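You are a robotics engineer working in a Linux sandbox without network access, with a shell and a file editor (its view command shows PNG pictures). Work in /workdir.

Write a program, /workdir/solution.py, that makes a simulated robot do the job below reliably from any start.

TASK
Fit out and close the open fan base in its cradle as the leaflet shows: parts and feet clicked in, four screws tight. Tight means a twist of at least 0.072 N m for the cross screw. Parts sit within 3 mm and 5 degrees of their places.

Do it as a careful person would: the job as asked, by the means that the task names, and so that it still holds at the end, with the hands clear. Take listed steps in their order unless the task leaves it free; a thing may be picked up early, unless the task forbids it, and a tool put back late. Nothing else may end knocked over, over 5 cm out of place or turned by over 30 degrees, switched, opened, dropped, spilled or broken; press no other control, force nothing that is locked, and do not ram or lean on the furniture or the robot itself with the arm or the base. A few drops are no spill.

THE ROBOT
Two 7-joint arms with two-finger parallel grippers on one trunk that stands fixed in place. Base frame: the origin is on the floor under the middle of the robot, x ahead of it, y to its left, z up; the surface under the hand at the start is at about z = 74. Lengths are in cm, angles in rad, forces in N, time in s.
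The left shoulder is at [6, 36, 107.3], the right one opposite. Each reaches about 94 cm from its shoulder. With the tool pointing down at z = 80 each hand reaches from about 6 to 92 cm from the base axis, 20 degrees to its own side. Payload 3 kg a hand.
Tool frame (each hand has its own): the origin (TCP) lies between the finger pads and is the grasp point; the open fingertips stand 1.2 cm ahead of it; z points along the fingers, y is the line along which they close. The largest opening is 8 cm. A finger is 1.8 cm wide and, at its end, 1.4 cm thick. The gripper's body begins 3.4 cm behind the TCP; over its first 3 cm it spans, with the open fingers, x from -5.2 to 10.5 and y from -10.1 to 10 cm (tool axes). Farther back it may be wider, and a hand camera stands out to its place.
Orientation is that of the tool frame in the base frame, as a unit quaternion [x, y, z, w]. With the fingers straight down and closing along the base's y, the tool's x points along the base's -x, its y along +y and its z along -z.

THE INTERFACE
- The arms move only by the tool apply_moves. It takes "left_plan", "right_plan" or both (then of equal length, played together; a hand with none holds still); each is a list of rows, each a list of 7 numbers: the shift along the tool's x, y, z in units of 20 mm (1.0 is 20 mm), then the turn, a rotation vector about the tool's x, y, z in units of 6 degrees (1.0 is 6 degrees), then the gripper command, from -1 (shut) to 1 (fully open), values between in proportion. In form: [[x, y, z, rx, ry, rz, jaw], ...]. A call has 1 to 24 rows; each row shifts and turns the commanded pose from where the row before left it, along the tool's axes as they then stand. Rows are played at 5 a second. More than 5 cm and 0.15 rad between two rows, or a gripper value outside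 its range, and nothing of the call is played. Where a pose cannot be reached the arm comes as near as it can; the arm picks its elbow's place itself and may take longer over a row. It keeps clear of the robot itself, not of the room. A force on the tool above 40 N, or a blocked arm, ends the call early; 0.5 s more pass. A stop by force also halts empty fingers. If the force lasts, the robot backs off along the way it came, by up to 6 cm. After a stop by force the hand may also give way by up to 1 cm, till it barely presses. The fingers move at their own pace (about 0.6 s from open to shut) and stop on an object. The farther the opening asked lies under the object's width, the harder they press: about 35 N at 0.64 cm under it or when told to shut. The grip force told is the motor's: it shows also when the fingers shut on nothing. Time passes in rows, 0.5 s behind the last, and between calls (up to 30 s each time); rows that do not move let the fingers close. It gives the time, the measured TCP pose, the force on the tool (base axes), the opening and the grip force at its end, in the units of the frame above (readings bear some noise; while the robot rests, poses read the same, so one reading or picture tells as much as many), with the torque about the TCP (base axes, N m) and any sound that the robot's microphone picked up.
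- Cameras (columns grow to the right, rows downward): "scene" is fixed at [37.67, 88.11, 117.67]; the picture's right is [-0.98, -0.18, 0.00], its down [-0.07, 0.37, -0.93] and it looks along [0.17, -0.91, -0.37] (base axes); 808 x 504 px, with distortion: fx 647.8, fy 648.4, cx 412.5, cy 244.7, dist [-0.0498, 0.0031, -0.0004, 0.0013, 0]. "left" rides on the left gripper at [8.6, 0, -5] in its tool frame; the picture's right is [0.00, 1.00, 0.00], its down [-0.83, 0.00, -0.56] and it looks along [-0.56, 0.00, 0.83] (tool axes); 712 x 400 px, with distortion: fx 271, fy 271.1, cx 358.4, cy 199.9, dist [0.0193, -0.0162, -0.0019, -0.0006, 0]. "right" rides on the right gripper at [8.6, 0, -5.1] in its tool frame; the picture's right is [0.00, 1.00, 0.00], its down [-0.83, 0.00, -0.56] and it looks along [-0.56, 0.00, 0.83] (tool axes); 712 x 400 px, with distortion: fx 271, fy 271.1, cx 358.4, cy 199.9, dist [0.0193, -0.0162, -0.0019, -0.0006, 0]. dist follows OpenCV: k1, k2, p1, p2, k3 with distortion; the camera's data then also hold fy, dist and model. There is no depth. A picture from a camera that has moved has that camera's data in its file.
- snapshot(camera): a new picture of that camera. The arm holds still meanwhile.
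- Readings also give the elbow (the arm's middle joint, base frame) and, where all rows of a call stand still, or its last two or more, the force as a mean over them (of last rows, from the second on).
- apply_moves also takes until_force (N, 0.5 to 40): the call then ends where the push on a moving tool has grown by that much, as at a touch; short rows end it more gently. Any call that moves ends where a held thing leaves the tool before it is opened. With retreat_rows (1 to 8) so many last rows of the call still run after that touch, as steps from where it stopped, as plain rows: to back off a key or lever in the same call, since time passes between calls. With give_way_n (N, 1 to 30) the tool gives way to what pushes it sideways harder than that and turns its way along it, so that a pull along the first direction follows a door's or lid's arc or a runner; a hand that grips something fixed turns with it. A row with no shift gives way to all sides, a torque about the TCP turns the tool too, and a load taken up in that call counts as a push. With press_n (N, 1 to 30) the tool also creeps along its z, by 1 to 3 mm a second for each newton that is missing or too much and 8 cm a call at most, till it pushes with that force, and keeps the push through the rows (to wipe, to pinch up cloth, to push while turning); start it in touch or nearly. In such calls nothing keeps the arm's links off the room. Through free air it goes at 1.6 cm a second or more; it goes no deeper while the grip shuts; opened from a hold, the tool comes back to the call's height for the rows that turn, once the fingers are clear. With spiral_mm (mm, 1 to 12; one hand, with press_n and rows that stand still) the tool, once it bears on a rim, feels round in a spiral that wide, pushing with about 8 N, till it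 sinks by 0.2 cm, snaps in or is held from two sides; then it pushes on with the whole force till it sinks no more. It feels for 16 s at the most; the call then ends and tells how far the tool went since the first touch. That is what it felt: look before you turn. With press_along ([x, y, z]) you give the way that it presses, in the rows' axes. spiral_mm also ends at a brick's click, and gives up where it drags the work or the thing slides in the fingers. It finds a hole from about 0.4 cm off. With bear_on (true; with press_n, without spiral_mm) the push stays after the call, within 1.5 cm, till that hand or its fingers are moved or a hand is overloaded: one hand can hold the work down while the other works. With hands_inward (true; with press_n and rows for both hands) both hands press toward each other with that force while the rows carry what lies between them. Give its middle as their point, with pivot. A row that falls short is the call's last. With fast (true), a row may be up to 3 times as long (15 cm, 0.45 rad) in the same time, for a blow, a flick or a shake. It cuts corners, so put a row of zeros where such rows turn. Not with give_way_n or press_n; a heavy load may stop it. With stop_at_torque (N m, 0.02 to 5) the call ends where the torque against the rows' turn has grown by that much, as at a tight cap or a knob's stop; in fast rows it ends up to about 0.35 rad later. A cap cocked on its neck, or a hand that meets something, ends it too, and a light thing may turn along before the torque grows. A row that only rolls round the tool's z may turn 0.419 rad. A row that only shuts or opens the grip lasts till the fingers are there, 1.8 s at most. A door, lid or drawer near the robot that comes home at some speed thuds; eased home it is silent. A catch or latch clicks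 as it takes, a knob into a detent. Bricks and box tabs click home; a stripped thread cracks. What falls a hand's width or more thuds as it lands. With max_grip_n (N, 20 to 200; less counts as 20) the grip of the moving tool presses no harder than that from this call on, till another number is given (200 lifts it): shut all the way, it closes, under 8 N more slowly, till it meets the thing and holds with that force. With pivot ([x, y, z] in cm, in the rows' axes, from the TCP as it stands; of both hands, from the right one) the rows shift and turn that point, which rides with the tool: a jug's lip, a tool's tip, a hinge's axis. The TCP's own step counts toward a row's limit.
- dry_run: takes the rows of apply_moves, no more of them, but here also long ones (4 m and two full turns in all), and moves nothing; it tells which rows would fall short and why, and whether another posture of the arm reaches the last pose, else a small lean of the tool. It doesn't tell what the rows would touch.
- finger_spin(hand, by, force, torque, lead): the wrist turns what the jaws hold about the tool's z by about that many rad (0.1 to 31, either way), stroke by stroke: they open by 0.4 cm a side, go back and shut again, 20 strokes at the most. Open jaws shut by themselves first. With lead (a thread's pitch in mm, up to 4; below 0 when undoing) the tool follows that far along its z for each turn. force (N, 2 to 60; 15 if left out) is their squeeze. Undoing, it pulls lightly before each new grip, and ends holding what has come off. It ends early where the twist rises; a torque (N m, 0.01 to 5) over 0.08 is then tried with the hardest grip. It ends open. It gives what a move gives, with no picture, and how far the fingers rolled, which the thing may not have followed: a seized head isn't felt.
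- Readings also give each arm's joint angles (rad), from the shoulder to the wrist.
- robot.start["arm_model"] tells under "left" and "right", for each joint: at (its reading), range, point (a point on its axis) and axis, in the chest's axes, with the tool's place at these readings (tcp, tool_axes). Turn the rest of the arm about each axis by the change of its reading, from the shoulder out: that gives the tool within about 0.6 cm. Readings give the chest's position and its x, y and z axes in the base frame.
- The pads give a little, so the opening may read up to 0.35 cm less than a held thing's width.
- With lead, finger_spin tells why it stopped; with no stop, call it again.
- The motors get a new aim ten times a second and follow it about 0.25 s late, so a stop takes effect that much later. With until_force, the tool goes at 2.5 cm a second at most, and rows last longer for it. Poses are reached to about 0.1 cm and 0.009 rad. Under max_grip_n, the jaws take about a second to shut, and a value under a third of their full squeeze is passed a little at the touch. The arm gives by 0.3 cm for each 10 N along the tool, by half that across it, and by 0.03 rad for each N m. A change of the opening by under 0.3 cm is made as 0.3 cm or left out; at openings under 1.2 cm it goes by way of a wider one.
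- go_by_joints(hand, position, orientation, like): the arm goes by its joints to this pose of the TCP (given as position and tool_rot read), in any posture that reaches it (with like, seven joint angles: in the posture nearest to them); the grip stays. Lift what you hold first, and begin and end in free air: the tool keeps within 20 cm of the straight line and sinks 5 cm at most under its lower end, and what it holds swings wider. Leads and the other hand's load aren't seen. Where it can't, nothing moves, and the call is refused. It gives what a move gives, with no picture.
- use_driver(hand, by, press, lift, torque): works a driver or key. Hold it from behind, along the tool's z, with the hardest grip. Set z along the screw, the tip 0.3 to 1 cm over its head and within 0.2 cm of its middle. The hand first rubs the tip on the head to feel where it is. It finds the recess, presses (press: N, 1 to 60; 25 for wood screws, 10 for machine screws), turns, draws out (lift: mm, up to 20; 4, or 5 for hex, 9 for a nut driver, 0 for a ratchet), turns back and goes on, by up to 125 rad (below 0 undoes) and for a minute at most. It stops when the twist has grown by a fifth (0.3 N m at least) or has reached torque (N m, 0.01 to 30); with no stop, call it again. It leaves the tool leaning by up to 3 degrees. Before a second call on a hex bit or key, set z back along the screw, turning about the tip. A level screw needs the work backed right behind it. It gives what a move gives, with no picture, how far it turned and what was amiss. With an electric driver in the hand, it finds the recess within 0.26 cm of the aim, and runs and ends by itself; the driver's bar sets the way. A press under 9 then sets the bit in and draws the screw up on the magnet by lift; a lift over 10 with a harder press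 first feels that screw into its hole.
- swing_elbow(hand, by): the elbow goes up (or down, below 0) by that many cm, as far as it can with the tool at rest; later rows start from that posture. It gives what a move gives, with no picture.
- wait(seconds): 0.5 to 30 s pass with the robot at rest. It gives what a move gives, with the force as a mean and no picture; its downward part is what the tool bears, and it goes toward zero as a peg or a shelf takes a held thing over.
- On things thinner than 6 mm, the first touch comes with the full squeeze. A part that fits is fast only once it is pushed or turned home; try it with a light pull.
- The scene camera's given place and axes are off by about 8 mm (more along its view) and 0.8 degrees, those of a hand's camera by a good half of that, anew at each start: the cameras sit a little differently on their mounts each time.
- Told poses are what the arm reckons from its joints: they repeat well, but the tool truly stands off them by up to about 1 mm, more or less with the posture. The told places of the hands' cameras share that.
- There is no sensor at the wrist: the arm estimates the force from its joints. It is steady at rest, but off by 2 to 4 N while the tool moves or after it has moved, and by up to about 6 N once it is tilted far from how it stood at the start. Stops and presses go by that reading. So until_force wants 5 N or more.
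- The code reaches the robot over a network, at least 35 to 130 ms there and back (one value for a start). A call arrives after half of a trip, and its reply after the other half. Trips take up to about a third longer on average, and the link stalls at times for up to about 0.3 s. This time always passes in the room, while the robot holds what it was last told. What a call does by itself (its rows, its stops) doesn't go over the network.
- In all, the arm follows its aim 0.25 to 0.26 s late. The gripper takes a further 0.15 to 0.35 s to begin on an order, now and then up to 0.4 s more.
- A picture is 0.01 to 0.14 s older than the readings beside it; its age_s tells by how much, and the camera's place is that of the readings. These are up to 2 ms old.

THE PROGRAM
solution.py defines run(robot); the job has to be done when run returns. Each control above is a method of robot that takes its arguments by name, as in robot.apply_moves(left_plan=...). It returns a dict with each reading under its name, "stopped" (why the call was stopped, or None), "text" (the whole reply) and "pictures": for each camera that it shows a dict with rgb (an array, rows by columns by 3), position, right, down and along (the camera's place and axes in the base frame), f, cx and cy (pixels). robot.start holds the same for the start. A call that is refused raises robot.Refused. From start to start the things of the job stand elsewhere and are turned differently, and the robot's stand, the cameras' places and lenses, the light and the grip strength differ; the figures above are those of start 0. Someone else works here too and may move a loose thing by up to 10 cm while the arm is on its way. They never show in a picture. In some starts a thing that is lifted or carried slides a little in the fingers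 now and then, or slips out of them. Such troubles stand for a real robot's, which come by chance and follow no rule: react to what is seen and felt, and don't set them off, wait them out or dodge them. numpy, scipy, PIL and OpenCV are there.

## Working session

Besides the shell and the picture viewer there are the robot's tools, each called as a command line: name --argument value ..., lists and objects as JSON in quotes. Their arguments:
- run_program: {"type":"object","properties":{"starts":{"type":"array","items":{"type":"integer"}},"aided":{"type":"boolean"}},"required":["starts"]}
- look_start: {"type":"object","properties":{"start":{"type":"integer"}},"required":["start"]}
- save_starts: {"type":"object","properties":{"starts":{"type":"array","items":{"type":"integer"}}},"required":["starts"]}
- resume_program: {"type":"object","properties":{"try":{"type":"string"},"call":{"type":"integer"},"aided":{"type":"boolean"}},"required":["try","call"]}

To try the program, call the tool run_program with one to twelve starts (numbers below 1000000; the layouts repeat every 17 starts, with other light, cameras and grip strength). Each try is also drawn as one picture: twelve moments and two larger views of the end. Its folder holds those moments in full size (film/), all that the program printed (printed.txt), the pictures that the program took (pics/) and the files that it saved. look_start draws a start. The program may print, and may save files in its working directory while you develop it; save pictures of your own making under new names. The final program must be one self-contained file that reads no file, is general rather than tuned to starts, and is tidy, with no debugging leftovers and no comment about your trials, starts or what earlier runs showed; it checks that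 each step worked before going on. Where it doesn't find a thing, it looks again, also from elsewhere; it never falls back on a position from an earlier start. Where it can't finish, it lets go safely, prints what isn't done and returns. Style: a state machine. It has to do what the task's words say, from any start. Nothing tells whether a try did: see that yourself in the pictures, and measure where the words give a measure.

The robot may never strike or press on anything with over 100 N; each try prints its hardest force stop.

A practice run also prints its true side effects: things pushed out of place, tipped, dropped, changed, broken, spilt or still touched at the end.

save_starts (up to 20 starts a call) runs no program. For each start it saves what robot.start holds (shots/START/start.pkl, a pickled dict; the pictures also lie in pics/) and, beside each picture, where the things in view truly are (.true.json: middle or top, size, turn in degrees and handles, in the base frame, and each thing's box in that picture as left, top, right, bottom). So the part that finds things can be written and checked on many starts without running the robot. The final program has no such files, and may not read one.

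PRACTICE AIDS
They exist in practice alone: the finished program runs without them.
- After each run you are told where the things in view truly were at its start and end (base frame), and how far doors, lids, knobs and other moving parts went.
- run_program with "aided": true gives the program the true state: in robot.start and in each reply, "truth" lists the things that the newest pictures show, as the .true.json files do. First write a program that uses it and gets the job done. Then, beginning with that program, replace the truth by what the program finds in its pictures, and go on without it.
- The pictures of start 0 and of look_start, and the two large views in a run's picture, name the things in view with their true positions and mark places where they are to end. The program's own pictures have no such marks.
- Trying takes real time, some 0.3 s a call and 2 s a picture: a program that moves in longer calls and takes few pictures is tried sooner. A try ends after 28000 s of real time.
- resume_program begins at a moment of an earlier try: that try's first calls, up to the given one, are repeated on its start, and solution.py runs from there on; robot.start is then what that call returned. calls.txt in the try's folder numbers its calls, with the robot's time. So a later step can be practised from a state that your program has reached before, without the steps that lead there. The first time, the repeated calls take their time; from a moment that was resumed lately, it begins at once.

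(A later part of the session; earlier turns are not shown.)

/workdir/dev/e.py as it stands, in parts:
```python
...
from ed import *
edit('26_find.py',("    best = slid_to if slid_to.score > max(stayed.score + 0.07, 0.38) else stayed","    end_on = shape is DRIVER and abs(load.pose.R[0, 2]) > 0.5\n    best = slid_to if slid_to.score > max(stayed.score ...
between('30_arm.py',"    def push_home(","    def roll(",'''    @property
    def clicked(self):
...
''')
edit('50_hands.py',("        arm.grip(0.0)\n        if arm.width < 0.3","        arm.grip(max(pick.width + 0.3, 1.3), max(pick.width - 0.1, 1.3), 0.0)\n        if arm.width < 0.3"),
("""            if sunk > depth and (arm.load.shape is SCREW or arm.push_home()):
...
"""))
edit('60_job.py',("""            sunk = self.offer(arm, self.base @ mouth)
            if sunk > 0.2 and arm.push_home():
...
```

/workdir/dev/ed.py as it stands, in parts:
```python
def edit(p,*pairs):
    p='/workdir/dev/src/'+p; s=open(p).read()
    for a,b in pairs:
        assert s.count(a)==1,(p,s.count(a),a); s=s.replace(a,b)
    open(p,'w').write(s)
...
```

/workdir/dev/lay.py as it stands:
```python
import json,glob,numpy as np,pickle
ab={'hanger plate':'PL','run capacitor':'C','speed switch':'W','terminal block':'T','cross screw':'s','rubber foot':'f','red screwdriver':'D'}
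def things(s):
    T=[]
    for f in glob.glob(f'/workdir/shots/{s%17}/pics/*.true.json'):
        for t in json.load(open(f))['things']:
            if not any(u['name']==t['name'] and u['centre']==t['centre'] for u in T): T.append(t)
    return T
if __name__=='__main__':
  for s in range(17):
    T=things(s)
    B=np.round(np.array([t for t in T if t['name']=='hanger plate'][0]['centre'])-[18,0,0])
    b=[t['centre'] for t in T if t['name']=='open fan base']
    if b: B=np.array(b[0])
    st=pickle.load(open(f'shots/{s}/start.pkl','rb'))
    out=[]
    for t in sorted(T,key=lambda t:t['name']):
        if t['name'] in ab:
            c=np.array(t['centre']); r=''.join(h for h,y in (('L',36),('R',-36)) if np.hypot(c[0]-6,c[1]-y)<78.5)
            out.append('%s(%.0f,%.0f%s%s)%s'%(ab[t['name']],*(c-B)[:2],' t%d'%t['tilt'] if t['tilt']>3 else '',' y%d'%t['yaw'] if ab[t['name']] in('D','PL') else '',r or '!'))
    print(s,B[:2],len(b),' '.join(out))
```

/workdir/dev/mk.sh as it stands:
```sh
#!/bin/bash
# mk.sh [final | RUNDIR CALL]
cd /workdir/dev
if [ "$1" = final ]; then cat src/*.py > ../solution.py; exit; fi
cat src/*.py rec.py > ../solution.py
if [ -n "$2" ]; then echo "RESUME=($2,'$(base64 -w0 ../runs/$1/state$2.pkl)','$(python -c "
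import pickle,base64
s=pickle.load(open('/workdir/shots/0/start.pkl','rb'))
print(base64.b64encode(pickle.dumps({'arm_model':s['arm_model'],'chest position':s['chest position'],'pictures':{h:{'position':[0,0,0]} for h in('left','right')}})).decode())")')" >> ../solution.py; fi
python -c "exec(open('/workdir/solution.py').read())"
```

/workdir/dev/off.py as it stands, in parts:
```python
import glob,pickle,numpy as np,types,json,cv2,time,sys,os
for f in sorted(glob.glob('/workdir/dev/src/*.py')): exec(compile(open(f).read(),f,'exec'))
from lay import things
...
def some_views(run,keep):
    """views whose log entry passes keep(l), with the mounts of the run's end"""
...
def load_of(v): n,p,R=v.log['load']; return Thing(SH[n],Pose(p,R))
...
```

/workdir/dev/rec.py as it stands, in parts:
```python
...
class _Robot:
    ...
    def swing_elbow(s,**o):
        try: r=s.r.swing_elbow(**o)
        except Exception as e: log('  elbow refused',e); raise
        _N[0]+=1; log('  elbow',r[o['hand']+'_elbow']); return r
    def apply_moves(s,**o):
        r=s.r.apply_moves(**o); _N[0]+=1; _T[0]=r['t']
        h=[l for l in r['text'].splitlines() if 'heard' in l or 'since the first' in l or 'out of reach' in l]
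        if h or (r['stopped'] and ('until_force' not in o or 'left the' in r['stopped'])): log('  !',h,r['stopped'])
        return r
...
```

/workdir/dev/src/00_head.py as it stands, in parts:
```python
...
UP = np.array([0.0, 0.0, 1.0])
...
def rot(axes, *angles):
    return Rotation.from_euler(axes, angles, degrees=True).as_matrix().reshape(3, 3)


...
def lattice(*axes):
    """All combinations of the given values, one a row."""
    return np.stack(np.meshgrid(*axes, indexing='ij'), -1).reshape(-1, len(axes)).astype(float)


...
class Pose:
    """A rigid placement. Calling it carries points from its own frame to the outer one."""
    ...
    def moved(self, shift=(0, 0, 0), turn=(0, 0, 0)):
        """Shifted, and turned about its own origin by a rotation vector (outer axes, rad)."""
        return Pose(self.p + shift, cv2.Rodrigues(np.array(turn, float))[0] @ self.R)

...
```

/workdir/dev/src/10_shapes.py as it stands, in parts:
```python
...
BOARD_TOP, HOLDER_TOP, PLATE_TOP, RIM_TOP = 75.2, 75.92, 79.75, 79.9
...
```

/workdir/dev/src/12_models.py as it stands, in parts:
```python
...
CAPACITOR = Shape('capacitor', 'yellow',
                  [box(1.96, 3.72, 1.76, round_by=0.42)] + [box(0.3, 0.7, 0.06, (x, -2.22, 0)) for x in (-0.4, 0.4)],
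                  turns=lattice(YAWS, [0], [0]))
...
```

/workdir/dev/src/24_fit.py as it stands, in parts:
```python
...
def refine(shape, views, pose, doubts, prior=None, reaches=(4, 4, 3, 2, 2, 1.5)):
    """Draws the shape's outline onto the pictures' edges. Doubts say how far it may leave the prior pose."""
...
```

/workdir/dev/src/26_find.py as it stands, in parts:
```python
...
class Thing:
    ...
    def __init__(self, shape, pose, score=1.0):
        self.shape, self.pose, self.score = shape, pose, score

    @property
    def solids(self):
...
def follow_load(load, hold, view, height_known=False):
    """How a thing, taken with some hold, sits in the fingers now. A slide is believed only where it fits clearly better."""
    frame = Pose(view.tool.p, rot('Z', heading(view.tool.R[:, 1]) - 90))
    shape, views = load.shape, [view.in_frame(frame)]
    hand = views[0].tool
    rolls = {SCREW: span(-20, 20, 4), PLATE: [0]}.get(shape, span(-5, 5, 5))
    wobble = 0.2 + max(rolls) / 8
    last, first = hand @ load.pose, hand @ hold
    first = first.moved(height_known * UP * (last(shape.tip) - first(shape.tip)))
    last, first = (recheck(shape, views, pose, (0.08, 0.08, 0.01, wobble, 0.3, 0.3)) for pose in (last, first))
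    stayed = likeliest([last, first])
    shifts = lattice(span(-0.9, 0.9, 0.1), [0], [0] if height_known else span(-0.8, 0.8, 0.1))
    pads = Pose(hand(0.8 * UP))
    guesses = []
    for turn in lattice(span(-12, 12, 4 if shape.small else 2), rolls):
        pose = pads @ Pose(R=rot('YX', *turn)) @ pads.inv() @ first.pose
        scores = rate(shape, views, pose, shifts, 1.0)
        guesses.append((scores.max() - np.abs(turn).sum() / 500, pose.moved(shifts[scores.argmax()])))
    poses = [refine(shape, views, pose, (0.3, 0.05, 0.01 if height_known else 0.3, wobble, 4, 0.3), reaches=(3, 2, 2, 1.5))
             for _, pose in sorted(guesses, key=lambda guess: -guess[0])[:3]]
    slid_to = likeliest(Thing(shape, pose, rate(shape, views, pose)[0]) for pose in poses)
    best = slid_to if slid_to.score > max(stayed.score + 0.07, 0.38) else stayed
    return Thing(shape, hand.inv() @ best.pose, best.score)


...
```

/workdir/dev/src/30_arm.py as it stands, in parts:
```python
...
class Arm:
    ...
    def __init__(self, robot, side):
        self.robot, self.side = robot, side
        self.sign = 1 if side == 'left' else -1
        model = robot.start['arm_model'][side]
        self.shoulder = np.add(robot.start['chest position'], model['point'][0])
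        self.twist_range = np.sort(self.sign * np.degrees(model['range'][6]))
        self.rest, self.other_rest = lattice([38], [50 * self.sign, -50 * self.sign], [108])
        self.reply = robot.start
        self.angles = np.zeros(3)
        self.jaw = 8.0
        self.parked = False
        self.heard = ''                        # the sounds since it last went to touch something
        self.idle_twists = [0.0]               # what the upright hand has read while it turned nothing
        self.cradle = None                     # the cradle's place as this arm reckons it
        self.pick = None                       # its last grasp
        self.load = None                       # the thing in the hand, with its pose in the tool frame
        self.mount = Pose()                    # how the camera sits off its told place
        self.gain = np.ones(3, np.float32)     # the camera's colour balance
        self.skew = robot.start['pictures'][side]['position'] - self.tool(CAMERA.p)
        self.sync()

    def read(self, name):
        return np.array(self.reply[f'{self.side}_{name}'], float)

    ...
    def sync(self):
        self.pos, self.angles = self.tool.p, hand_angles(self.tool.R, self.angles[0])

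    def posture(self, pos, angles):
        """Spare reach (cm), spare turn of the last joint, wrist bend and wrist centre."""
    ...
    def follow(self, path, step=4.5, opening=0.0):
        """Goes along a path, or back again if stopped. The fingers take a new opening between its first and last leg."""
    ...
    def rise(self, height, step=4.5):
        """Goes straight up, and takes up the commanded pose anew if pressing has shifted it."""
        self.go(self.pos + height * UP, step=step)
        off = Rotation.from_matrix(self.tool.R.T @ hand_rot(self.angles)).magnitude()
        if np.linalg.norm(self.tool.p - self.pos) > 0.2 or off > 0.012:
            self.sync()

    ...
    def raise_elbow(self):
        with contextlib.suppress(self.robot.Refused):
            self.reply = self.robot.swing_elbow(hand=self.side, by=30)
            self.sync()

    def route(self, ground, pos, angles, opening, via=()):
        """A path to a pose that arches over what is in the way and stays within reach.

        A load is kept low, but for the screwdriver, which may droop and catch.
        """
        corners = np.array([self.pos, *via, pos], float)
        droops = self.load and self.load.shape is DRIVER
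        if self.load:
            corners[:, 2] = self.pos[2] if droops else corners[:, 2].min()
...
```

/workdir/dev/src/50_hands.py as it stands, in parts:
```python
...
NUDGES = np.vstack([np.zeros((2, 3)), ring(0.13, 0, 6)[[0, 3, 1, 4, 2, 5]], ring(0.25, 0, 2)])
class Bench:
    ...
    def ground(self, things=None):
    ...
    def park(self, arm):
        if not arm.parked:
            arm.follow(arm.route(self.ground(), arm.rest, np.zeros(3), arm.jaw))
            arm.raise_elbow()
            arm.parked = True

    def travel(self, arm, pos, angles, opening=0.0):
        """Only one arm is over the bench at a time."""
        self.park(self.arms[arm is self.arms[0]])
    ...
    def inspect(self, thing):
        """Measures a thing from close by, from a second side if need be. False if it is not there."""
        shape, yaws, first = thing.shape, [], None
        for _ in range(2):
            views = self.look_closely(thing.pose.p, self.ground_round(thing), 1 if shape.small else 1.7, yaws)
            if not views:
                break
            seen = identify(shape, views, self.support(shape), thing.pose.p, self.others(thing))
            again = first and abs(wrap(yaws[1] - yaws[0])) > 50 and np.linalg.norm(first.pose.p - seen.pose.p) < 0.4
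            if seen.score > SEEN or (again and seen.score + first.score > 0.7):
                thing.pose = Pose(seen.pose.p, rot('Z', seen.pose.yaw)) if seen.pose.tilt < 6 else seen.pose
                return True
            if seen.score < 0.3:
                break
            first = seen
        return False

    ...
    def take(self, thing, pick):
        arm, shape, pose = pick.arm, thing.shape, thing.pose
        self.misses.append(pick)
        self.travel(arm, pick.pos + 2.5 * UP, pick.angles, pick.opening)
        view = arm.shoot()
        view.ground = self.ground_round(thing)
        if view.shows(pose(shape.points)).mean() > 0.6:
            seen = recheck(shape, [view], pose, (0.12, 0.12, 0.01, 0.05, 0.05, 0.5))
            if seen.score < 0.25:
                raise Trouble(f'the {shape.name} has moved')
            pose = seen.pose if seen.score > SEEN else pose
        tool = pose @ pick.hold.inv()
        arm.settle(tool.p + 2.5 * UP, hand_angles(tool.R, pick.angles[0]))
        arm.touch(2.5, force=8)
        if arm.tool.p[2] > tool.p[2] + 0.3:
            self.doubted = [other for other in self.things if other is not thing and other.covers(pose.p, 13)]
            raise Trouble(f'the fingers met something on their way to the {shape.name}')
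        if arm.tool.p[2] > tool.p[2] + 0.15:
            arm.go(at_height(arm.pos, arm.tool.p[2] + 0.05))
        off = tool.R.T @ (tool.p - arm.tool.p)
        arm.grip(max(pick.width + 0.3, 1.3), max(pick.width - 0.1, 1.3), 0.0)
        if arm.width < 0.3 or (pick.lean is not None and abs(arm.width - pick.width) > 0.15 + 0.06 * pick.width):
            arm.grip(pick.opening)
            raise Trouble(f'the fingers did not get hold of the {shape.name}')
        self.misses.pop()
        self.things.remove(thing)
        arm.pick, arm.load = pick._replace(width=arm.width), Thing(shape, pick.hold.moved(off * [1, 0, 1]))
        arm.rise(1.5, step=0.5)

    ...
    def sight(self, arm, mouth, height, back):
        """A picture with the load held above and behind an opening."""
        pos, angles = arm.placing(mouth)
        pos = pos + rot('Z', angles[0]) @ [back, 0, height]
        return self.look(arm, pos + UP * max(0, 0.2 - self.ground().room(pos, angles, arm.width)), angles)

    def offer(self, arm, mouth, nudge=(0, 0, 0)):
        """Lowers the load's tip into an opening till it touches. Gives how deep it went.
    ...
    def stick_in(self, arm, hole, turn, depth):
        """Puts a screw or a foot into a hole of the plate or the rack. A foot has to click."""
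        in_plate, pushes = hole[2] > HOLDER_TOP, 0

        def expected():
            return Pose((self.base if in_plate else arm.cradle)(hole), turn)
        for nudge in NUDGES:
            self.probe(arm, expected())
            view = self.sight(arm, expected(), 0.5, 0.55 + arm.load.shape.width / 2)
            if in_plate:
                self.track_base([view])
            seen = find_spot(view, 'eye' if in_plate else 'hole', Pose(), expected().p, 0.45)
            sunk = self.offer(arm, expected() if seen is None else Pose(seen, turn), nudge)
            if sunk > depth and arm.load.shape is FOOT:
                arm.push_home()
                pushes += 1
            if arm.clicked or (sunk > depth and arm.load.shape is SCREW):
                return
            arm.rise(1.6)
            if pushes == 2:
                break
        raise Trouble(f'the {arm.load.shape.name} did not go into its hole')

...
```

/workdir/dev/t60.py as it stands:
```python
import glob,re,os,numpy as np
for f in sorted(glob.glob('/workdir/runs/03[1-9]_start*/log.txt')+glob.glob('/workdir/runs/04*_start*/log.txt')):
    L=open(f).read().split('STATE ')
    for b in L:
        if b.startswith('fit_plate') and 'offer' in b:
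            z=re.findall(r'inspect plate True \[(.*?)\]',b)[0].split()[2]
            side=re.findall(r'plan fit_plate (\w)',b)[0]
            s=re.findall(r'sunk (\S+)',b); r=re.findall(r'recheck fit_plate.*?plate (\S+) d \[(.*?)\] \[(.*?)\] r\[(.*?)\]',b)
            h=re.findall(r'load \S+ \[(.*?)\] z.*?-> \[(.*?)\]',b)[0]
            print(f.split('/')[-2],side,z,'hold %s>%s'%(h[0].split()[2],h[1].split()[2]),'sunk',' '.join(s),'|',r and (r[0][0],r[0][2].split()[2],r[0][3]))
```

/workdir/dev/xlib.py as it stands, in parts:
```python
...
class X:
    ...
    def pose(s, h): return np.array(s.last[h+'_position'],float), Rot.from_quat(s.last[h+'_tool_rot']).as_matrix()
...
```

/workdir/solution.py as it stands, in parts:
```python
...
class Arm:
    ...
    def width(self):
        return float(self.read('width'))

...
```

```bash
cd /workdir; grep -h "took capacitor" runs/0{2[5-9],3*}_start*/log.txt | awk '{print $5}' | sort | uniq -c
python - <<'E'
import sys; sys.path.insert(0,'/workdir/dev'); from ed import *
edit('30_arm.py',("""            self.reply = self.robot.swing_elbow(hand=self.side, by=30)
            self.sync()
""","""            self.reply = self.robot.swing_elbow(hand=self.side, by=30)
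            self.sync()

    def untwist(self):
        \"\"\"Takes up the first posture again if the upper arm has turned over, since the arm's errors go with its posture.\"\"\"
        if abs(self.read('joint angles')[2]) > 1.5:
            with contextlib.suppress(self.robot.Refused):
                self.reply = self.robot.go_by_joints(hand=self.side, position=self.rest.tolist(), orientation=[0, 1, 0, 0],
                                                     like=self.first_joints)
                self.sync()
"""),
("""        self.reply = robot.start
        self.angles = np.zeros(3)
""","""        self.reply = robot.start
        self.first_joints = self.read('joint angles').tolist()
        self.angles = np.zeros(3)
"""))
edit('50_hands.py',("""            arm.follow(arm.route(self.ground(), arm.rest, np.zeros(3), arm.jaw))
            arm.raise_elbow()
""","""            arm.raise_elbow()
            arm.follow(arm.route(self.ground(), arm.rest, np.zeros(3), arm.jaw))
            arm.untwist()
            arm.raise_elbow()
"""),
("""                thing.pose = Pose(seen.pose.p, rot('Z', seen.pose.yaw)) if seen.pose.tilt < 6 else seen.pose
""","""                level = Pose(seen.pose.p, rot('ZY', seen.pose.yaw, 90 * thing.on_side))
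                thing.pose = level if seen.pose.tilt < 6 else seen.pose
"""),
("""        if arm.width < 0.3 or (pick.lean is not None and abs(arm.width - pick.width) > 0.15 + 0.06 * pick.width):
""","""        thing.on_side = shape is CAPACITOR and thing.pose.tilt < 6 and 1.6 < arm.width < 1.8
        odd = pick.lean is not None and abs(arm.width - pick.width) > 0.15 + 0.06 * pick.width
        if arm.width < 0.3 or odd or thing.on_side:
"""))
edit('26_find.py',("""        self.shape, self.pose, self.score = shape, pose, score
""","""        self.shape, self.pose, self.score = shape, pose, score
        self.on_side = False                   # by what the fingers felt, although it looks upright
"""))
edit('60_job.py',("""        for nudge in NUDGES:
            arm.load = follow_load(arm.load, arm.pick.hold, self.sight(arm, self.base.moved(RIM_TOP * UP), 1.2, 0.0))
            if self.offer(arm, self.base.moved(RIM_TOP * UP), nudge) > 0.16:
                break
            arm.rise(1.0)
""","""        mouth, depths = self.base.moved(RIM_TOP * UP), []
        for nudge in NUDGES:
            arm.load = follow_load(arm.load, arm.pick.hold, self.sight(arm, mouth, 1.2, 0.0))
            depths.append(self.offer(arm, mouth, nudge))
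            if depths[-1] > 0.16:
                break
            arm.rise(1.0)
        else:
            self.offer(arm, mouth, NUDGES[np.argmax(depths)])
"""))
E
sed -i 's/    def apply_moves(s,\*\*o):/    def go_by_joints(s,**o):\n        try: r=s.r.go_by_joints(**o)\n        except Exception as e: log("  joints refused",e); raise\n        _N[0]+=1; log("  UNTWIST",r[o["hand"]+"_joint angles"]); return r\n&/' dev/rec.py
cat dev/off.py | head -60
```

```text
      2 1.69
      1 1.72
      2 1.74
      1 1.76
      4 1.89
     19 1.90
     18 1.91
     14 1.92
      5 1.93
      2 1.94
      1 1.95
      1 3.70
      1 3.71
      5 3.72
      2 3.73
      1 3.74
      1 3.75
      1 3.78
      1 3.90
      1 3.98
      1 4.03
      1 4.06
import glob,pickle,numpy as np,types,json,cv2,time,sys,os
for f in sorted(glob.glob('/workdir/dev/src/*.py')): exec(compile(open(f).read(),f,'exec'))
from lay import things
np.set_printoptions(precision=2,suppress=True,linewidth=200)
def save(f,img): cv2.imwrite(f,np.ascontiguousarray(np.clip(img,0,255).astype(np.uint8)[...,::-1]))
def tile(ims,cols,f='/tmp/a.png'):
    h=max(i.shape[0] for i in ims); w=max(i.shape[1] for i in ims)
    out=np.zeros((h*-(-len(ims)//cols),w*cols,3),np.uint8)
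    for k,i in enumerate(ims): out[k//cols*h:k//cols*h+i.shape[0],k%cols*w:k%cols*w+i.shape[1]]=np.clip(i,0,255)
    save(f,out)
def start_views(s):
    rb=types.SimpleNamespace(start=pickle.load(open(f'/workdir/shots/{s}/start.pkl','rb')))
    A={h:Arm(rb,h) for h in('left','right')}
    return A,[View(rb.start['pictures'][h],A[h]) for h in A]
def load_pic(f):
    d=json.load(open(f[:-4]+'.json')); d['rgb']=cv2.imread(f)[...,::-1]; return d
def load_run(d):
    """-> arms, views (each with .tag, .file)"""
    d=d if d.startswith('/') else glob.glob(f'/workdir/runs/{d}')[0]
    s=int(d.split('start')[-1])
    A,_=start_views(s%17)
    L=pickle.load(open(d+'/views.pkl','rb'))
    fs=[f for f in sorted(glob.glob(d+'/pics/*.png'),key=lambda f:int(os.path.basename(f).split('_')[0])) if not os.path.basename(f).startswith('000') and 'scene' not in f]
    V=[]
    for l,f in zip(L,fs):
        a=A[l['side']]; a.reply=l['reply']; a.skew=l.get('skew',a.skew); v=View(load_pic(f),a); v.tag=l['tag']; v.file=f; v.log=l
        assert np.linalg.norm(v.told.p-l['told'])<.2,(f,v.told.p,l['told'])
        a.mount=Pose().moved(l['mount'][:3],l['mount'][3:]); V.append(v)
    return A,V
DATA={int(d.split('start')[-1]):d for d in glob.glob('/workdir/runs/02[01]_start*')}
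def load_cal(s):
    A,V=load_run(DATA[s]); cal=pickle.load(open('/workdir/dev/cal.pkl','rb'))
    for h,a in A.items(): a.mount=Pose().moved(cal[s,h][0][:3],cal[s,h][0][3:]); a.cradle=Pose(*cal[s,h][1:3]); a.base=Pose(*cal[s,h][3:5])
    return A,V
def crop(v,c,r=2.0,n=200,draw=(),col=((255,0,0),(0,255,255),(255,255,0),(255,0,255))):
    p=v.project(np.array(c,float)); R=r*v.scale(np.array(c,float)); k=n/(2*R)
    M=np.array([[k,0,n/2-k*p[0]],[0,k,n/2-k*p[1]]])
    im=np.clip(cv2.warpAffine(v.image,M,(n,n),flags=cv2.INTER_CUBIC),0,255).astype(np.uint8).copy()
    for P,cc in zip(draw,col*9):
        for q in (np.asarray(P).reshape(-1,2)-p)*k+n/2: cv2.circle(im,tuple(np.round(q*8).astype(int).tolist()),5,cc,-1,cv2.LINE_AA,3)
    return im
def label(im,t): cv2.putText(im,str(t),(2,12),0,.42,(255,255,255),1,cv2.LINE_AA); return im
def views_of(d):
    A,V=load_run(d); return A,{v.log['n']:v for v in V}
SH={s.name:s for s in STOCK}
def load_state(run,n):
    s=int(run.split('start')[-1]); rb=types.SimpleNamespace(start=pickle.load(open(f'/workdir/shots/{s%17}/start.pkl','rb')))
    rb.Refused=KeyError; J=Job(rb); memo={}
    class U(pickle.Unpickler):
        def persistent_load(s,i):
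            if i[0]=='t':
                t=memo.setdefault(i[1],Thing.__new__(Thing)); t.__dict__.update(i[2]); return t
            return SH[i[1]] if i[0]=='s' else J.arms[i[1]=='right'] if i[0]=='a' else Pose(i[1],np.array(i[2])) if i[0]=='p' else (Pick if i[0]=='k' else Move)(*i[1])
    d,A=U(open(f'/workdir/runs/{run}/state{n}.pkl','rb')).load(); J.__dict__.update(d)
    for a,x in zip(J.arms,A): a.__dict__.update(x)
    return J
def some_views(run,keep):
    """views whose log entry passes keep(l), with the mounts of the run's end"""
    d=f'/workdir/runs/{run}'; A,_=start_views(int(run.split('start')[-1])%17); L=pickle.load(open(d+'/views.pkl','rb'))
    fs=[f for f in sorted(glob.glob(d+'/pics/*.png'),key=lambda f:int(os.path.basename(f).split('_')[0])) if not os.path.basename(f).startswith('000') and 'scene' not in f]
```

```bash
cd /workdir; python - <<'E'
import sys; sys.path.insert(0,'/workdir/dev'); from ed import *
edit('26_find.py',("""    poses = [refine(shape, views, pose, (0.3, 0.05, 0.01 if height_known else 0.3, wobble, 4, 0.3), reaches=(3, 2, 2, 1.5))
             for _, pose in sorted(guesses, key=lambda guess: -guess[0])[:3]]
""","""    doubts = 0.3, 0.05, 0.01 if height_known else 0.3, wobble, 4, 0.3
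    poses = [refine(shape, views, pose, doubts, reaches=(3, 2, 2, 1.5))
             for _, pose in sorted(guesses, key=lambda guess: -guess[0])[:3]]
    poses += [refine(shape, views, first.pose.moved(shift), doubts, reaches=np.geomspace(12, 1.5, 10))
              for shift in lattice([-0.6, 0, 0.6], [0], [-0.6, 0, 0.6]) if not shape.small]
"""))
E
cat > dev/t65.py <<'E'
from off import *
hs=lambda p:'%s z%s'%(p.p,np.degrees([np.arctan2(p.R[0,2],-p.R[2,2]),p.R[1,2]]).round(1))
for d in sorted(glob.glob('/workdir/runs/03[2-6]_start*')):
    run=d.split('/')[-1]
    V=some_views(run,lambda l:l['load'] and l['load'][0]=='plate' and 'sight' in l['tag'])
    for k,(n,view) in enumerate(list(V.items())[:3]):
        L=load_of(view)
        if k==0: hold=L.pose
        t=time.time(); r=follow_load(L,hold,view)
        print(run,n,'%.2f'%r.score,hs(L.pose),'->',hs(r.pose),'%.1fs'%(time.time()-t),flush=True)
E
cd dev; ulimit -v 3000000; timeout 550 python t65.py
```

```text
032_start52 233 0.85 [-0.02  0.45  1.46] z[ 3. -0.] -> [-0.03  0.52  1.45] z[2.9 0.2] 0.4s
032_start54 235 0.86 [-0.5   0.45  1.4 ] z[ 9. -0.] -> [-0.53  0.53  1.36] z[ 9.5 -0.1] 0.4s
032_start60 308 0.89 [-0.61  0.45  1.57] z[12. -0.] -> [-0.6   0.5   1.57] z[12.3 -0.1] 0.4s
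032_start62 263 0.85 [-0.4   0.45  1.41] z[6. 0.] -> [-0.38  0.51  1.41] z[6.2 0.3] 0.4s
032_start66 262 0.85 [-0.05  0.45  1.47] z[ 3. -0.] -> [-0.06  0.5   1.45] z[2.8 0.1] 0.4s
032_start66 270 0.85 [-0.06  0.5   1.45] z[2.8 0.1] -> [-0.06  0.49  1.45] z[2.9 0.1] 0.4s
032_start67 207 0.85 [-0.03  0.45  1.44] z[ 3. -0.] -> [0.   0.5  1.41] z[ 3.  -0.1] 0.4s
033_start51 217 0.87 [-0.01 -0.45  1.42] z[3. 0.] -> [-0.   -0.48  1.45] z[ 3.  -0.1] 0.4s
033_start53 262 0.82 [0.   0.45 1.41] z[0. 0.] -> [-0.02  0.51  1.39] z[ 0.5 -0.1] 0.4s
033_start55 194 0.84 [0.   0.45 1.38] z[ 3. -0.] -> [-0.05  0.51  1.36] z[3.2 0. ] 0.4s
033_start56 233 0.82 [-0.02  0.45  1.47] z[ 3. -0.] -> [-0.04  0.48  1.5 ] z[3.3 0.1] 0.4s
033_start58 231 0.85 [-0.39  0.45  1.44] z[6. 0.] -> [-0.4   0.51  1.45] z[ 6.5 -0.1] 0.4s
033_start71 236 0.85 [-0.31  0.45  1.41] z[6. 0.] -> [-0.35  0.51  1.4 ] z[ 6.1 -0.1] 0.4s
034_start57 209 0.83 [-0.03 -0.45  1.43] z[0. 0.] -> [ 0.06 -0.43  1.45] z[-0.3  0.1] 0.4s
034_start59 243 0.90 [-0.48  0.45  1.49] z[15.  0.] -> [-0.49  0.51  1.52] z[14.9 -0.1] 0.3s
034_start61 165 0.86 [-0.56  0.45  1.44] z[ 9. -0.] -> [-0.55  0.49  1.43] z[9.2 0. ] 0.4s
034_start63 247 0.79 [-0.04 -0.45  1.33] z[0. 0.] -> [-0.01 -0.48  1.35] z[ 0.  -0.2] 0.4s
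034_start65 217 0.88 [-0.57  0.45  1.66] z[ 9. -0.] -> [-0.53  0.5   1.62] z[9.4 0.2] 0.4s
034_start69 231 0.85 [0.   0.45 1.35] z[ 3. -0.] -> [0.02 0.5  1.36] z[ 3.4 -0.4] 0.4s
035_start14 356 0.91 [-0.55  0.45  1.51] z[12. -0.] -> [-0.54  0.49  1.51] z[12.2  0.1] 0.4s
035_start6 399 0.85 [-0.39  0.45  1.42] z[6. 0.] -> [-0.39  0.5   1.45] z[6.2 0.1] 0.4s
035_start8 325 0.88 [-0.43  0.45  1.54] z[15.  0.] -> [-0.42  0.5   1.59] z[15.1 -0.4] 0.4s
036_start13 509 0.82 [0.03 0.45 1.4 ] z[ 3. -0.] -> [-0.01  0.53  1.42] z[3.  0.1] 0.4s
036_start16 261 0.84 [0.01 0.45 1.36] z[ 3. -0.] -> [-0.    0.49  1.38] z[3.2 0.1] 0.3s
036_start2 385 0.84 [-0.03  0.45  1.44] z[ 3. -0.] -> [-0.    0.51  1.43] z[ 3.2 -0.1] 0.4s
036_start2 393 0.84 [-0.    0.51  1.43] z[ 3.2 -0.1] -> [-0.    0.5   1.43] z[ 3.2 -0.1] 0.4s
036_start2 401 0.85 [-0.01  0.51  1.43] z[ 3.2 -0.1] -> [-0.01  0.51  1.43] z[ 3.2 -0.1] 0.4s
036_start5 404 0.84 [-0.44  0.45  1.51] z[6. 0.] -> [-0.45  0.52  1.53] z[ 6.6 -0.1] 0.4s
036_start5 412 0.85 [-0.45  0.52  1.53] z[ 6.6 -0.1] -> [-0.47  0.51  1.83] z[ 5.7 -0. ] 0.4s
036_start5 420 0.86 [-0.19  0.27  1.95] z[ 8.4 -0.7] -> [-0.48  0.52  1.83] z[ 6.  -0.2] 0.4s
036_start9 469 0.85 [-0.57  0.45  1.56] z[12. -0.] -> [-0.57  0.52  1.57] z[12.  -0.2] 0.4s
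```

```bash
cd /workdir
dev/mk.sh final; python dev/lint.py; awk 'length>125' solution.py | wc -l; dev/mk.sh
```

```text
2077 lines; long: []
0
```

run_program --starts '[64,68,70,72,73,74]'

```text
start 64: the program ran to its end; ended at 1552 s after 941 calls; force stops 0; side effects: none; picture: runs/038_start64/film.png
truly, at the start (base frame, cm): hanger plate middle [76.5, -0.6, 74.6], turned -87.0 degrees; run capacitor middle [78.5, 15.7, 74.9], turned -125.0 degrees; speed switch middle [52.4, 28.3, 75.0], turned 121.0 degrees; terminal block middle [43.8, -0.1, 74.9], turned 52.0 degrees; cross screw middle [46.8, -5.3, 74.8], turned -133.0 degrees; cross screw middle [78.5, -10.1, 74.9], turned 169.0 degrees; cross screw middle [81.1, -7.8, 74.9], turned 144.0 degrees; cross screw middle [48.2, -1.5, 74.8], turned -147.0 degrees; rubber foot middle [77.9, -5.0, 75.1], turned 142.0 degrees; rubber foot middle [50.3, -14.9, 75.0], turned 31.0 degrees; rubber foot middle [46.1, -16.2, 75.0], turned -151.0 degrees; solder tube middle [61.0, 42.4, 87.2], turned -90.0 degrees; fuse tube middle [61.0, 49.2, 86.2], turned -90.0 degrees; round capacitor middle [61.0, 56.0, 86.9], turned -90.0 degrees; red screwdriver middle [72.3, -24.8, 75.5], turned 27.0 degrees; open fan base middle [59.0, 1.0, 77.5], turned -90.0 degrees
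truly, at the end (base frame, cm): hanger plate middle [59.0, 1.0, 80.3], turned -92.0 degrees; cross screw middle [60.6, -8.4, 79.4], turned 74.0 degrees; cross screw middle [61.8, 11.0, 79.4], turned 112.0 degrees; cross screw middle [56.8, 11.2, 79.4], turned 175.0 degrees; cross screw middle [56.6, -8.3, 79.4], turned -140.0 degrees; rubber foot middle [59.3, 9.3, 80.3], turned -172.0 degrees; rubber foot middle [55.2, -4.4, 80.3], turned 31.0 degrees; rubber foot middle [62.4, -4.6, 80.3], turned -165.0 degrees; checked towel middle [41.1, 69.5, 83.6], its own corners [[27.0, 51.7, 83.6], [55.0, 51.8, 83.6], [54.3, 87.2, 83.6], [27.4, 87.4, 83.6]], 99% lying open; fuse tube middle [61.0, 49.2, 86.2], turned -90.0 degrees; solder tube middle [61.0, 42.4, 87.2], turned -90.0 degrees; round capacitor middle [61.0, 56.0, 86.9], turned -90.0 degrees; oil bottle middle [61.0, 62.8, 89.0], turned -90.0 degrees; studded end shield middle [55.0, -52.0, 78.1], turned -84.0 degrees; copper wire reel middle [61.0, 69.1, 86.0], turned -90.0 degrees; felt ring middle [52.5, -41.5, 74.7], turned -90.0 degrees
search: not found: screw
Done: parts, plate and feet are in and the screws are tight.
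END 11 ['tight', 'tight', 'tight', 'tight'] t 1552

start 68: the program ran to its end; ended at 1896 s after 1175 calls; force stops 1, the hardest at 40 N; side effects: none; picture: runs/038_start68/film.png
truly, at the start (base frame, cm): hanger plate middle [77.2, 11.0, 74.6], turned -88.0 degrees; run capacitor middle [66.2, 35.2, 74.9], turned 99.0 degrees; speed switch middle [40.8, 10.5, 75.0], turned -137.0 degrees; terminal block middle [46.1, 19.6, 74.9], turned 15.0 degrees; cross screw middle [45.8, -16.2, 74.8], turned -137.0 degrees; cross screw middle [78.0, 11.7, 76.1], turned -107.0 degrees; cross screw middle [44.9, -8.1, 74.8], turned 162.0 degrees; cross screw middle [45.2, 8.5, 74.8], turned -25.0 degrees; rubber foot middle [76.3, 8.2, 75.1], turned 172.0 degrees; rubber foot middle [77.6, -5.3, 75.0], turned 141.0 degrees; rubber foot middle [73.2, -1.6, 75.0], turned 88.0 degrees; red screwdriver middle [57.7, -23.3, 75.5], turned -18.0 degrees; felt ring middle [52.5, -31.5, 74.7], turned -90.0 degrees; sleeve bush middle [58.5, -31.5, 74.7], turned -90.0 degrees; shaft spacer middle [64.5, -31.5, 74.6], turned -90.0 degrees; solder tube middle [61.0, 52.4, 87.2], turned -90.0 degrees
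truly, at the end (base frame, cm): hanger plate middle [59.1, 11.1, 80.3], turned -92.0 degrees; cross screw middle [56.8, 1.8, 79.4], turned -106.0 degrees; cross screw middle [61.8, 21.2, 79.4], turned -153.0 degrees; cross screw middle [56.8, 21.3, 79.4], turned 121.0 degrees; cross screw middle [60.8, 1.7, 79.4], turned -116.0 degrees; rubber foot middle [62.5, 5.5, 80.3], turned 130.0 degrees; rubber foot middle [59.3, 19.4, 80.3], turned -75.0 degrees; rubber foot middle [55.3, 5.7, 80.3], turned 90.0 degrees; solder tube middle [61.0, 52.4, 87.2], turned -90.0 degrees; fuse tube middle [61.0, 59.2, 86.2], turned -90.0 degrees; round capacitor middle [61.0, 66.0, 86.9], turned -90.0 degrees; studded end shield middle [55.0, -42.0, 78.1], turned -84.0 degrees; oil bottle middle [61.0, 72.8, 89.0], turned -90.0 degrees; checked towel middle [41.1, 79.5, 83.6], its own corners [[27.1, 61.6, 83.6], [55.0, 61.8, 83.6], [54.4, 97.2, 83.6], [27.4, 97.3, 83.6]], 99% lying open; felt ring middle [52.5, -31.5, 74.7], turned -90.0 degrees; front end shield middle [55.0, -72.0, 75.5], turned -98.0 degrees
fit_part: the capacitor slipped from the fingers
fit_part: the capacitor did not click in
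fit_part: the capacitor did not click in
fit_part: the capacitor slipped from the fingers
fit_foot: the foot has moved
fit_foot: the foot is not where it was
Done: parts, plate and feet are in and the screws are tight.
END 11 ['tight', 'tight', 'tight', 'tight'] t 1895

start 70: the program ran to its end; ended at 1389 s after 815 calls; force stops 0; side effects: none; picture: runs/038_start70/film.png
truly, at the start (base frame, cm): hanger plate middle [81.3, -12.5, 74.6], turned -92.0 degrees; run capacitor middle [64.3, 16.6, 74.9], turned -148.0 degrees; speed switch middle [73.8, 12.9, 75.0], turned 49.0 degrees; terminal block middle [60.6, 10.4, 74.9], turned 172.0 degrees; cross screw middle [76.4, -32.9, 74.8], turned -115.0 degrees; cross screw middle [72.3, 2.4, 76.0], turned -77.0 degrees; cross screw middle [50.5, -33.6, 74.8], turned -147.0 degrees; cross screw middle [83.0, -17.4, 74.9], turned 166.0 degrees; rubber foot middle [51.1, -28.9, 75.0], turned -49.0 degrees; rubber foot middle [51.6, -4.5, 75.0], turned -175.0 degrees; rubber foot middle [83.7, -28.3, 75.0], turned -76.0 degrees; solder tube middle [66.0, 32.4, 87.2], turned -90.0 degrees; open fan base middle [64.0, -9.0, 77.5], turned -90.0 degrees; fuse tube middle [66.0, 39.2, 86.2], turned -90.0 degrees; felt ring middle [57.5, -51.5, 74.7], turned -90.0 degrees; sleeve bush middle [63.5, -51.5, 74.7], turned -90.0 degrees
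truly, at the end (base frame, cm): hanger plate middle [63.9, -9.0, 80.3], turned -90.0 degrees; run capacitor middle [64.0, -3.8, 77.9], turned -91.0 degrees; speed switch middle [63.9, -9.4, 78.1], turned 90.0 degrees; terminal block middle [63.9, -15.0, 78.0], turned 89.0 degrees; cross screw middle [61.8, -18.4, 79.4], turned -112.0 degrees; cross screw middle [66.5, 1.0, 79.4], turned -112.0 degrees; cross screw middle [65.8, -18.4, 79.4], turned 131.0 degrees; cross screw middle [61.5, 1.1, 79.4], turned 137.0 degrees; rubber foot middle [67.5, -14.5, 80.3], turned -37.0 degrees; rubber foot middle [64.0, -0.7, 80.3], turned -174.0 degrees; rubber foot middle [60.3, -14.4, 80.3], turned -72.0 degrees; checked towel middle [46.1, 59.5, 83.6], its own corners [[32.0, 41.7, 83.6], [60.0, 41.8, 83.6], [59.3, 77.2, 83.6], [32.4, 77.4, 83.6]], 99% lying open; oil bottle middle [66.0, 52.8, 89.0], turned -90.0 degrees; round capacitor middle [66.0, 46.0, 86.9], turned -90.0 degrees; copper wire reel middle [66.0, 59.1, 86.0], turned -90.0 degrees; fuse tube middle [66.0, 39.2, 86.2], turned -90.0 degrees
tighten: the screwdriver slipped from the fingers
Done: parts, plate and feet are in and the screws are tight.
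END 11 ['tight', 'tight', 'tight', 'tight'] t 1388

start 72: the program ran to its end; ended at 1578 s after 960 calls; force stops 1, the hardest at 40 N; side effects: none; picture: runs/038_start72/film.png
truly, at the start (base frame, cm): hanger plate middle [77.2, 1.0, 74.6], turned -88.0 degrees; run capacitor middle [41.6, -8.4, 74.9], turned 157.0 degrees; speed switch middle [42.1, 19.4, 75.0], turned 78.0 degrees; terminal block middle [54.7, 26.2, 74.9], turned -119.0 degrees; cross screw middle [43.7, -1.6, 74.8], turned -75.0 degrees; cross screw middle [78.1, -15.8, 74.8], turned -125.0 degrees; cross screw middle [60.5, -13.9, 74.3], turned 10.0 degrees; cross screw middle [78.2, 3.5, 74.9], turned -76.0 degrees; rubber foot middle [54.3, -15.2, 75.2], turned 135.0 degrees; rubber foot middle [46.6, -8.1, 74.9], turned -164.0 degrees; rubber foot middle [69.9, -16.2, 75.0], turned -104.0 degrees; solder tube middle [61.0, 42.4, 87.2], turned -90.0 degrees; fuse tube middle [61.0, 49.2, 86.2], turned -90.0 degrees; sleeve bush middle [58.5, -41.5, 74.7], turned -90.0 degrees; open fan base middle [59.0, 1.0, 77.5], turned -90.0 degrees; shaft spacer middle [64.5, -41.5, 74.6], turned -90.0 degrees
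truly, at the end (base frame, cm): hanger plate middle [59.1, 0.9, 80.3], turned -91.0 degrees; cross screw middle [61.0, -8.6, 79.4], turned -147.0 degrees; cross screw middle [57.0, -8.5, 79.4], turned 103.0 degrees; cross screw middle [61.7, 10.9, 79.4], turned -144.0 degrees; cross screw middle [56.7, 11.0, 79.4], turned -135.0 degrees; rubber foot middle [55.4, -4.5, 80.3], turned 132.0 degrees; rubber foot middle [59.2, 9.2, 80.3], turned 34.0 degrees; rubber foot middle [62.6, -4.6, 80.3], turned -85.0 degrees; checked towel middle [41.1, 69.5, 83.6], its own corners [[27.0, 51.7, 83.6], [55.0, 51.8, 83.6], [54.3, 87.2, 83.6], [27.4, 87.4, 83.6]], 99% lying open; fuse tube middle [61.0, 49.2, 86.2], turned -90.0 degrees; solder tube middle [61.0, 42.4, 87.2], turned -90.0 degrees; round capacitor middle [61.0, 56.0, 86.9], turned -90.0 degrees; oil bottle middle [61.0, 62.8, 89.0], turned -90.0 degrees; studded end shield middle [55.0, -52.0, 78.1], turned -84.0 degrees; copper wire reel middle [61.0, 69.1, 86.0], turned -90.0 degrees; felt ring middle [52.5, -41.5, 74.7], turned -90.0 degrees
fit_plate: the plate slipped from the fingers
set_screw: the right arm stopped: stopped in row 1 (right hand): the force on the tool passed its limit at 40 N (the readings are from after the stop); the commanded pose is now the measured one
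fit_foot: the foot is not where it was
Done: parts, plate and feet are in and the screws are tight.
END 11 ['tight', 'tight', 'tight', 'tight'] t 1577

start 73: the program ran to its end; ended at 1303 s after 772 calls; force stops 0; side effects: none; picture: runs/038_start73/film.png
truly, at the start (base frame, cm): hanger plate middle [76.8, -8.3, 74.6], turned -92.0 degrees; run capacitor middle [62.1, 16.6, 74.9], turned 33.0 degrees; speed switch middle [78.0, 16.7, 75.0], turned -148.0 degrees; terminal block middle [58.8, 9.2, 74.9], turned 33.0 degrees; cross screw middle [44.7, -25.1, 74.8], turned -79.0 degrees; cross screw middle [79.7, -8.5, 74.9], turned -109.0 degrees; cross screw middle [48.2, -14.7, 74.8], turned -127.0 degrees; cross screw middle [70.4, -24.0, 74.8], turned -48.0 degrees; rubber foot middle [44.5, -6.6, 75.0], turned 71.0 degrees; rubber foot middle [47.7, -28.9, 75.0], turned -126.0 degrees; rubber foot middle [76.8, -16.6, 75.1], turned 58.0 degrees; solder tube middle [61.0, 32.4, 87.2], turned -90.0 degrees; fuse tube middle [61.0, 39.2, 86.2], turned -90.0 degrees; open fan base middle [59.0, -9.0, 77.5], turned -90.0 degrees; red screwdriver middle [66.7, -42.4, 75.5], turned -23.0 degrees; felt ring middle [52.5, -51.5, 74.7], turned -90.0 degrees
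truly, at the end (base frame, cm): hanger plate middle [59.0, -8.8, 80.3], turned -92.0 degrees; run capacitor middle [59.1, -3.6, 77.9], turned -92.0 degrees; speed switch middle [59.0, -9.3, 78.1], turned 89.0 degrees; terminal block middle [58.8, -14.9, 78.0], turned 89.0 degrees; cross screw middle [60.8, -18.3, 79.4], turned 156.0 degrees; cross screw middle [56.7, 1.3, 79.4], turned -150.0 degrees; cross screw middle [56.8, -18.2, 79.4], turned -106.0 degrees; cross screw middle [61.7, 1.2, 79.4], turned -134.0 degrees; rubber foot middle [55.2, -14.2, 80.3], turned 44.0 degrees; rubber foot middle [62.4, -14.5, 80.3], turned -112.0 degrees; rubber foot middle [59.2, -0.5, 80.3], turned 59.0 degrees; checked towel middle [41.1, 59.5, 83.6], its own corners [[27.0, 41.7, 83.6], [55.0, 41.8, 83.6], [54.3, 77.2, 83.6], [27.4, 77.4, 83.6]], 99% lying open; oil bottle middle [61.0, 52.8, 89.0], turned -90.0 degrees; round capacitor middle [61.0, 46.0, 86.9], turned -90.0 degrees; copper wire reel middle [61.0, 59.1, 86.0], turned -90.0 degrees; fuse tube middle [61.0, 39.2, 86.2], turned -90.0 degrees
Done: parts, plate and feet are in and the screws are tight.
END 11 ['tight', 'tight', 'tight', 'tight'] t 1302

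start 74: the program ran to its end; ended at 1760 s after 1098 calls; force stops 0; side effects: none; picture: runs/038_start74/film.png
truly, at the start (base frame, cm): hanger plate middle [77.2, -6.4, 74.6], turned -89.0 degrees; run capacitor middle [50.7, 8.7, 74.9], turned -28.0 degrees; speed switch middle [61.7, 9.9, 75.0], turned 40.0 degrees; terminal block middle [73.1, 13.4, 74.9], turned 4.0 degrees; cross screw middle [50.8, -24.5, 74.8], turned 107.0 degrees; cross screw middle [47.1, -18.1, 74.8], turned -104.0 degrees; cross screw middle [69.8, -15.9, 74.8], turned -147.0 degrees; cross screw middle [45.5, -13.8, 74.8], turned -144.0 degrees; rubber foot middle [47.6, -3.6, 75.0], turned 5.0 degrees; rubber foot middle [44.7, -0.2, 75.0], turned -109.0 degrees; rubber foot middle [77.0, -15.4, 75.1], turned 59.0 degrees; solder tube middle [61.0, 32.4, 87.2], turned -90.0 degrees; fuse tube middle [61.0, 39.2, 86.2], turned -90.0 degrees; round capacitor middle [61.0, 46.0, 86.9], turned -90.0 degrees; open fan base middle [59.0, -9.0, 77.5], turned -90.0 degrees; oil bottle middle [61.0, 52.8, 89.0], turned -90.0 degrees
truly, at the end (base frame, cm): hanger plate middle [59.0, -8.8, 80.3], turned -92.0 degrees; cross screw middle [56.8, 1.3, 79.4], turned 70.0 degrees; cross screw middle [56.6, -18.3, 79.4], turned 79.0 degrees; cross screw middle [61.8, 1.1, 79.4], turned -45.0 degrees; cross screw middle [60.6, -18.4, 79.4], turned 100.0 degrees; rubber foot middle [62.4, -14.5, 80.3], turned 19.0 degrees; rubber foot middle [55.2, -14.2, 80.3], turned -135.0 degrees; rubber foot middle [59.3, -0.5, 80.3], turned 90.0 degrees; checked towel middle [41.1, 59.5, 83.6], its own corners [[27.1, 41.6, 83.6], [55.0, 41.8, 83.6], [54.4, 77.2,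 83.6], [27.4, 77.3, 83.6]], 99% lying open; oil bottle middle [61.0, 52.8, 89.0], turned -90.0 degrees; round capacitor middle [61.0, 46.0, 86.9], turned -90.0 degrees; copper wire reel middle [61.0, 59.1, 86.0], turned -90.0 degrees; fuse tube middle [61.0, 39.2, 86.2], turned -90.0 degrees; solder tube middle [61.0, 32.4, 87.2], turned -90.0 degrees; tape roll middle [61.0, 65.9, 84.4], turned -90.0 degrees; felt ring middle [52.5, -51.5, 74.7], turned -90.0 degrees
fit_plate: the plate slipped from the fingers
set_screw: the screw slipped from the fingers
run_down: a screw has left its hole
set_screw: the screw slipped from the fingers
tighten: the screwdriver did not get a screw tight
return_driver: the screwdriver did not meet the bench
Done: parts, plate and feet are in and the screws are tight.
END 11 ['tight', 'tight', 'tight', 'tight'] t 1758
```

```bash
cd /workdir; grep -c UNTWIST runs/038*/log.txt; grep -h -c refused runs/038*/log.txt; python dev/t60.py | tail -6; for s in 68 70 72 74; do echo == $s; grep -E "TROUBLE|  !" runs/038_start$s/log.txt | cut -c1-170 | grep -v "heard: snap" | head -30; done
```

```text
runs/038_start64/log.txt:0
runs/038_start68/log.txt:0
runs/038_start70/log.txt:0
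runs/038_start72/log.txt:0
runs/038_start73/log.txt:0
runs/038_start74/log.txt:0
0
0
0
0
0
0
038_start64 r 74.07 hold 1.37>1.36 sunk 0.27 | ('0.87', '79.72', '-0.1  0.1 -0.1')
038_start68 l 74.07 hold 1.37>1.4 sunk 0.27 | ('0.85', '79.72', ' 0.2 -0.1 -0.1')
038_start70 r 74.07 hold 1.4>1.43 sunk 0.22 | ('0.89', '79.76', ' 0.6 -0.2 -0.2')
038_start72 l 74.07 hold 1.37>1.39 sunk 0.21 | ('0.88', '79.76', ' 0.2  0.1 -0.1')
038_start73 r 74.06 hold 1.38>1.38 sunk 0.23 | ('0.86', '79.74', '-0.2 -0.6 -0.3')
038_start74 r 74.09 hold 1.43>1.45 sunk 0.21 | ('0.89', '79.79', '-0.8 -0.  -0.1')
== 68
86 t154   ! [] stopped in row 11 (left hand): the held thing left the tool; the commanded pose is now the measured one
86 t154 TROUBLE the capacitor slipped from the fingers ['l tcp [59.19 16.17 81.69] tip [59.18 15.93 79.25] F[ 0.3 -0.2 -0.3] M[-0.16 -0.06 -0.21] w0.72']
170 t283 TROUBLE the capacitor did not click in ['l tcp [59.15 -3.98 84.63] tip [59.13 -4.16 82.38] F[0.7 0.1 1.1] M[-0.15  0.09  0.02] w1.92']
239 t379 TROUBLE the capacitor did not click in ['l tcp [59.18 -3.88 84.75] tip [59.18 -3.82 82.27] F[0.2 0.3 0. ] M[-0.15  0.14 -0.01] w1.92']
267 t417   ! [] stopped in row 1 (left hand): the held thing left the tool; the commanded pose is now the measured one
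267 t417 TROUBLE the capacitor slipped from the fingers ['l tcp [59.34 17.41 80.73] tip [59.31 16.65 78.18] F[ 1.7 -1.1  0.1] M[-0.01  0.22 -0.09] w0.00']
630 t1024   ! [] stopped in row 4 (left hand): the force on the tool passed its limit at 40 N (the readings are from after the stop); the commanded pose is now the measur
1072 t1735 TROUBLE the foot has moved ['r tcp [77.87 -5.32 78.68] tip None F[1.7 2.9 0. ] M[-0.54  0.2  -0.03] w2.88']
1079 t1742 TROUBLE the foot is not where it was ['r tcp [ 78.09 -12.54  79.88] tip None F[ 1.3 -0.2 -1.4] M[-0.12  0.07 -0.01] w7.97']
== 70
576 t1005   ! [] stopped in row 4 (right hand): the held thing left the tool; the commanded pose is now the measured one
576 t1005 TROUBLE the screwdriver slipped from the fingers ['r tcp [ 65.2  -40.17  81.63] tip [ 82.35 -41.92  78.36] F[0.2 0.3 1. ] M[-0.03 -0.18 -0.12] w0.00']
== 72
202 t322   ! [] stopped in row 5 (left hand): the held thing left the tool; the commanded pose is now the measured one
202 t322 TROUBLE the plate slipped from the fingers ['l tcp [72.14  1.54 82.95] tip [72.3   1.1  81.45] F[-0.8  2.9  0.7] M[-0.22 -0.23 -0.1 ] w0.00']
519 t858   ! [] stopped in row 1 (right hand): the force on the tool passed its limit at 40 N (the readings are from after the stop); the commanded pose is now the measur
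520 t859 TROUBLE the right arm stopped: stopped in row 1 (right hand): the force on the tool passed its limit at 40 N (the readings are from after the stop); the commande
767 t1225 TROUBLE the foot is not where it was ['r tcp [48.31 -0.96 79.63] tip None F[ 1.4 -2.   0.3] M[0.15 0.17 0.  ] w8.00']
== 74
173 t284   ! [] stopped in row 7 (right hand): the held thing left the tool; the commanded pose is now the measured one
173 t284 TROUBLE the plate slipped from the fingers ['r tcp [66.67 -7.37 82.84] tip [66.68 -7.82 81.42] F[ 2.1 -0.4  2.8] M[0.11 0.24 0.18] w2.19']
326 t545   ! [] stopped in row 5 (left hand): the held thing left the tool; the commanded pose is now the measured one
326 t545 TROUBLE the screw slipped from the fingers ['l tcp [ 48.67 -17.68  81.25] tip [ 48.68 -17.67  79.24] F[1.5 0.5 2.2] M[-0.18  0.16  0.09] w0.00']
516 t831 TROUBLE a screw has left its hole ['r tcp [56.58  1.31 83.72] tip None F[ 2.2 -0.7 -1.8] M[ 0.    0.14 -0.14] w0.00']
630 t1031   ! [] stopped in row 19 (right hand): the held thing left the tool; the commanded pose is now the measured one
630 t1031 TROUBLE the screw slipped from the fingers ['r tcp [ 43.5  -20.44  76.97] tip [ 43.79 -19.84  75.73] F[ 0.1 -1.7  0.1] M[ 0.17 -0.07 -0.02] w0.00']
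916 t1491 TROUBLE the screwdriver did not get a screw tight ['r tcp [ 60.41 -17.89 101.73] tip [ 60.75 -18.16  83.65] F[ 1.4 -1.8 -0.4] M[ 0.26 -0.18 -0.19] w3.10']
986 t1575 TROUBLE the screwdriver did not meet the bench ['r tcp [ 54.97 -25.26  94.1 ] tip [ 54.39 -24.86  75.78] F[1.2 0.5 1.8] M[ 0.09 -0.26  0.2 ] w3.10']
```

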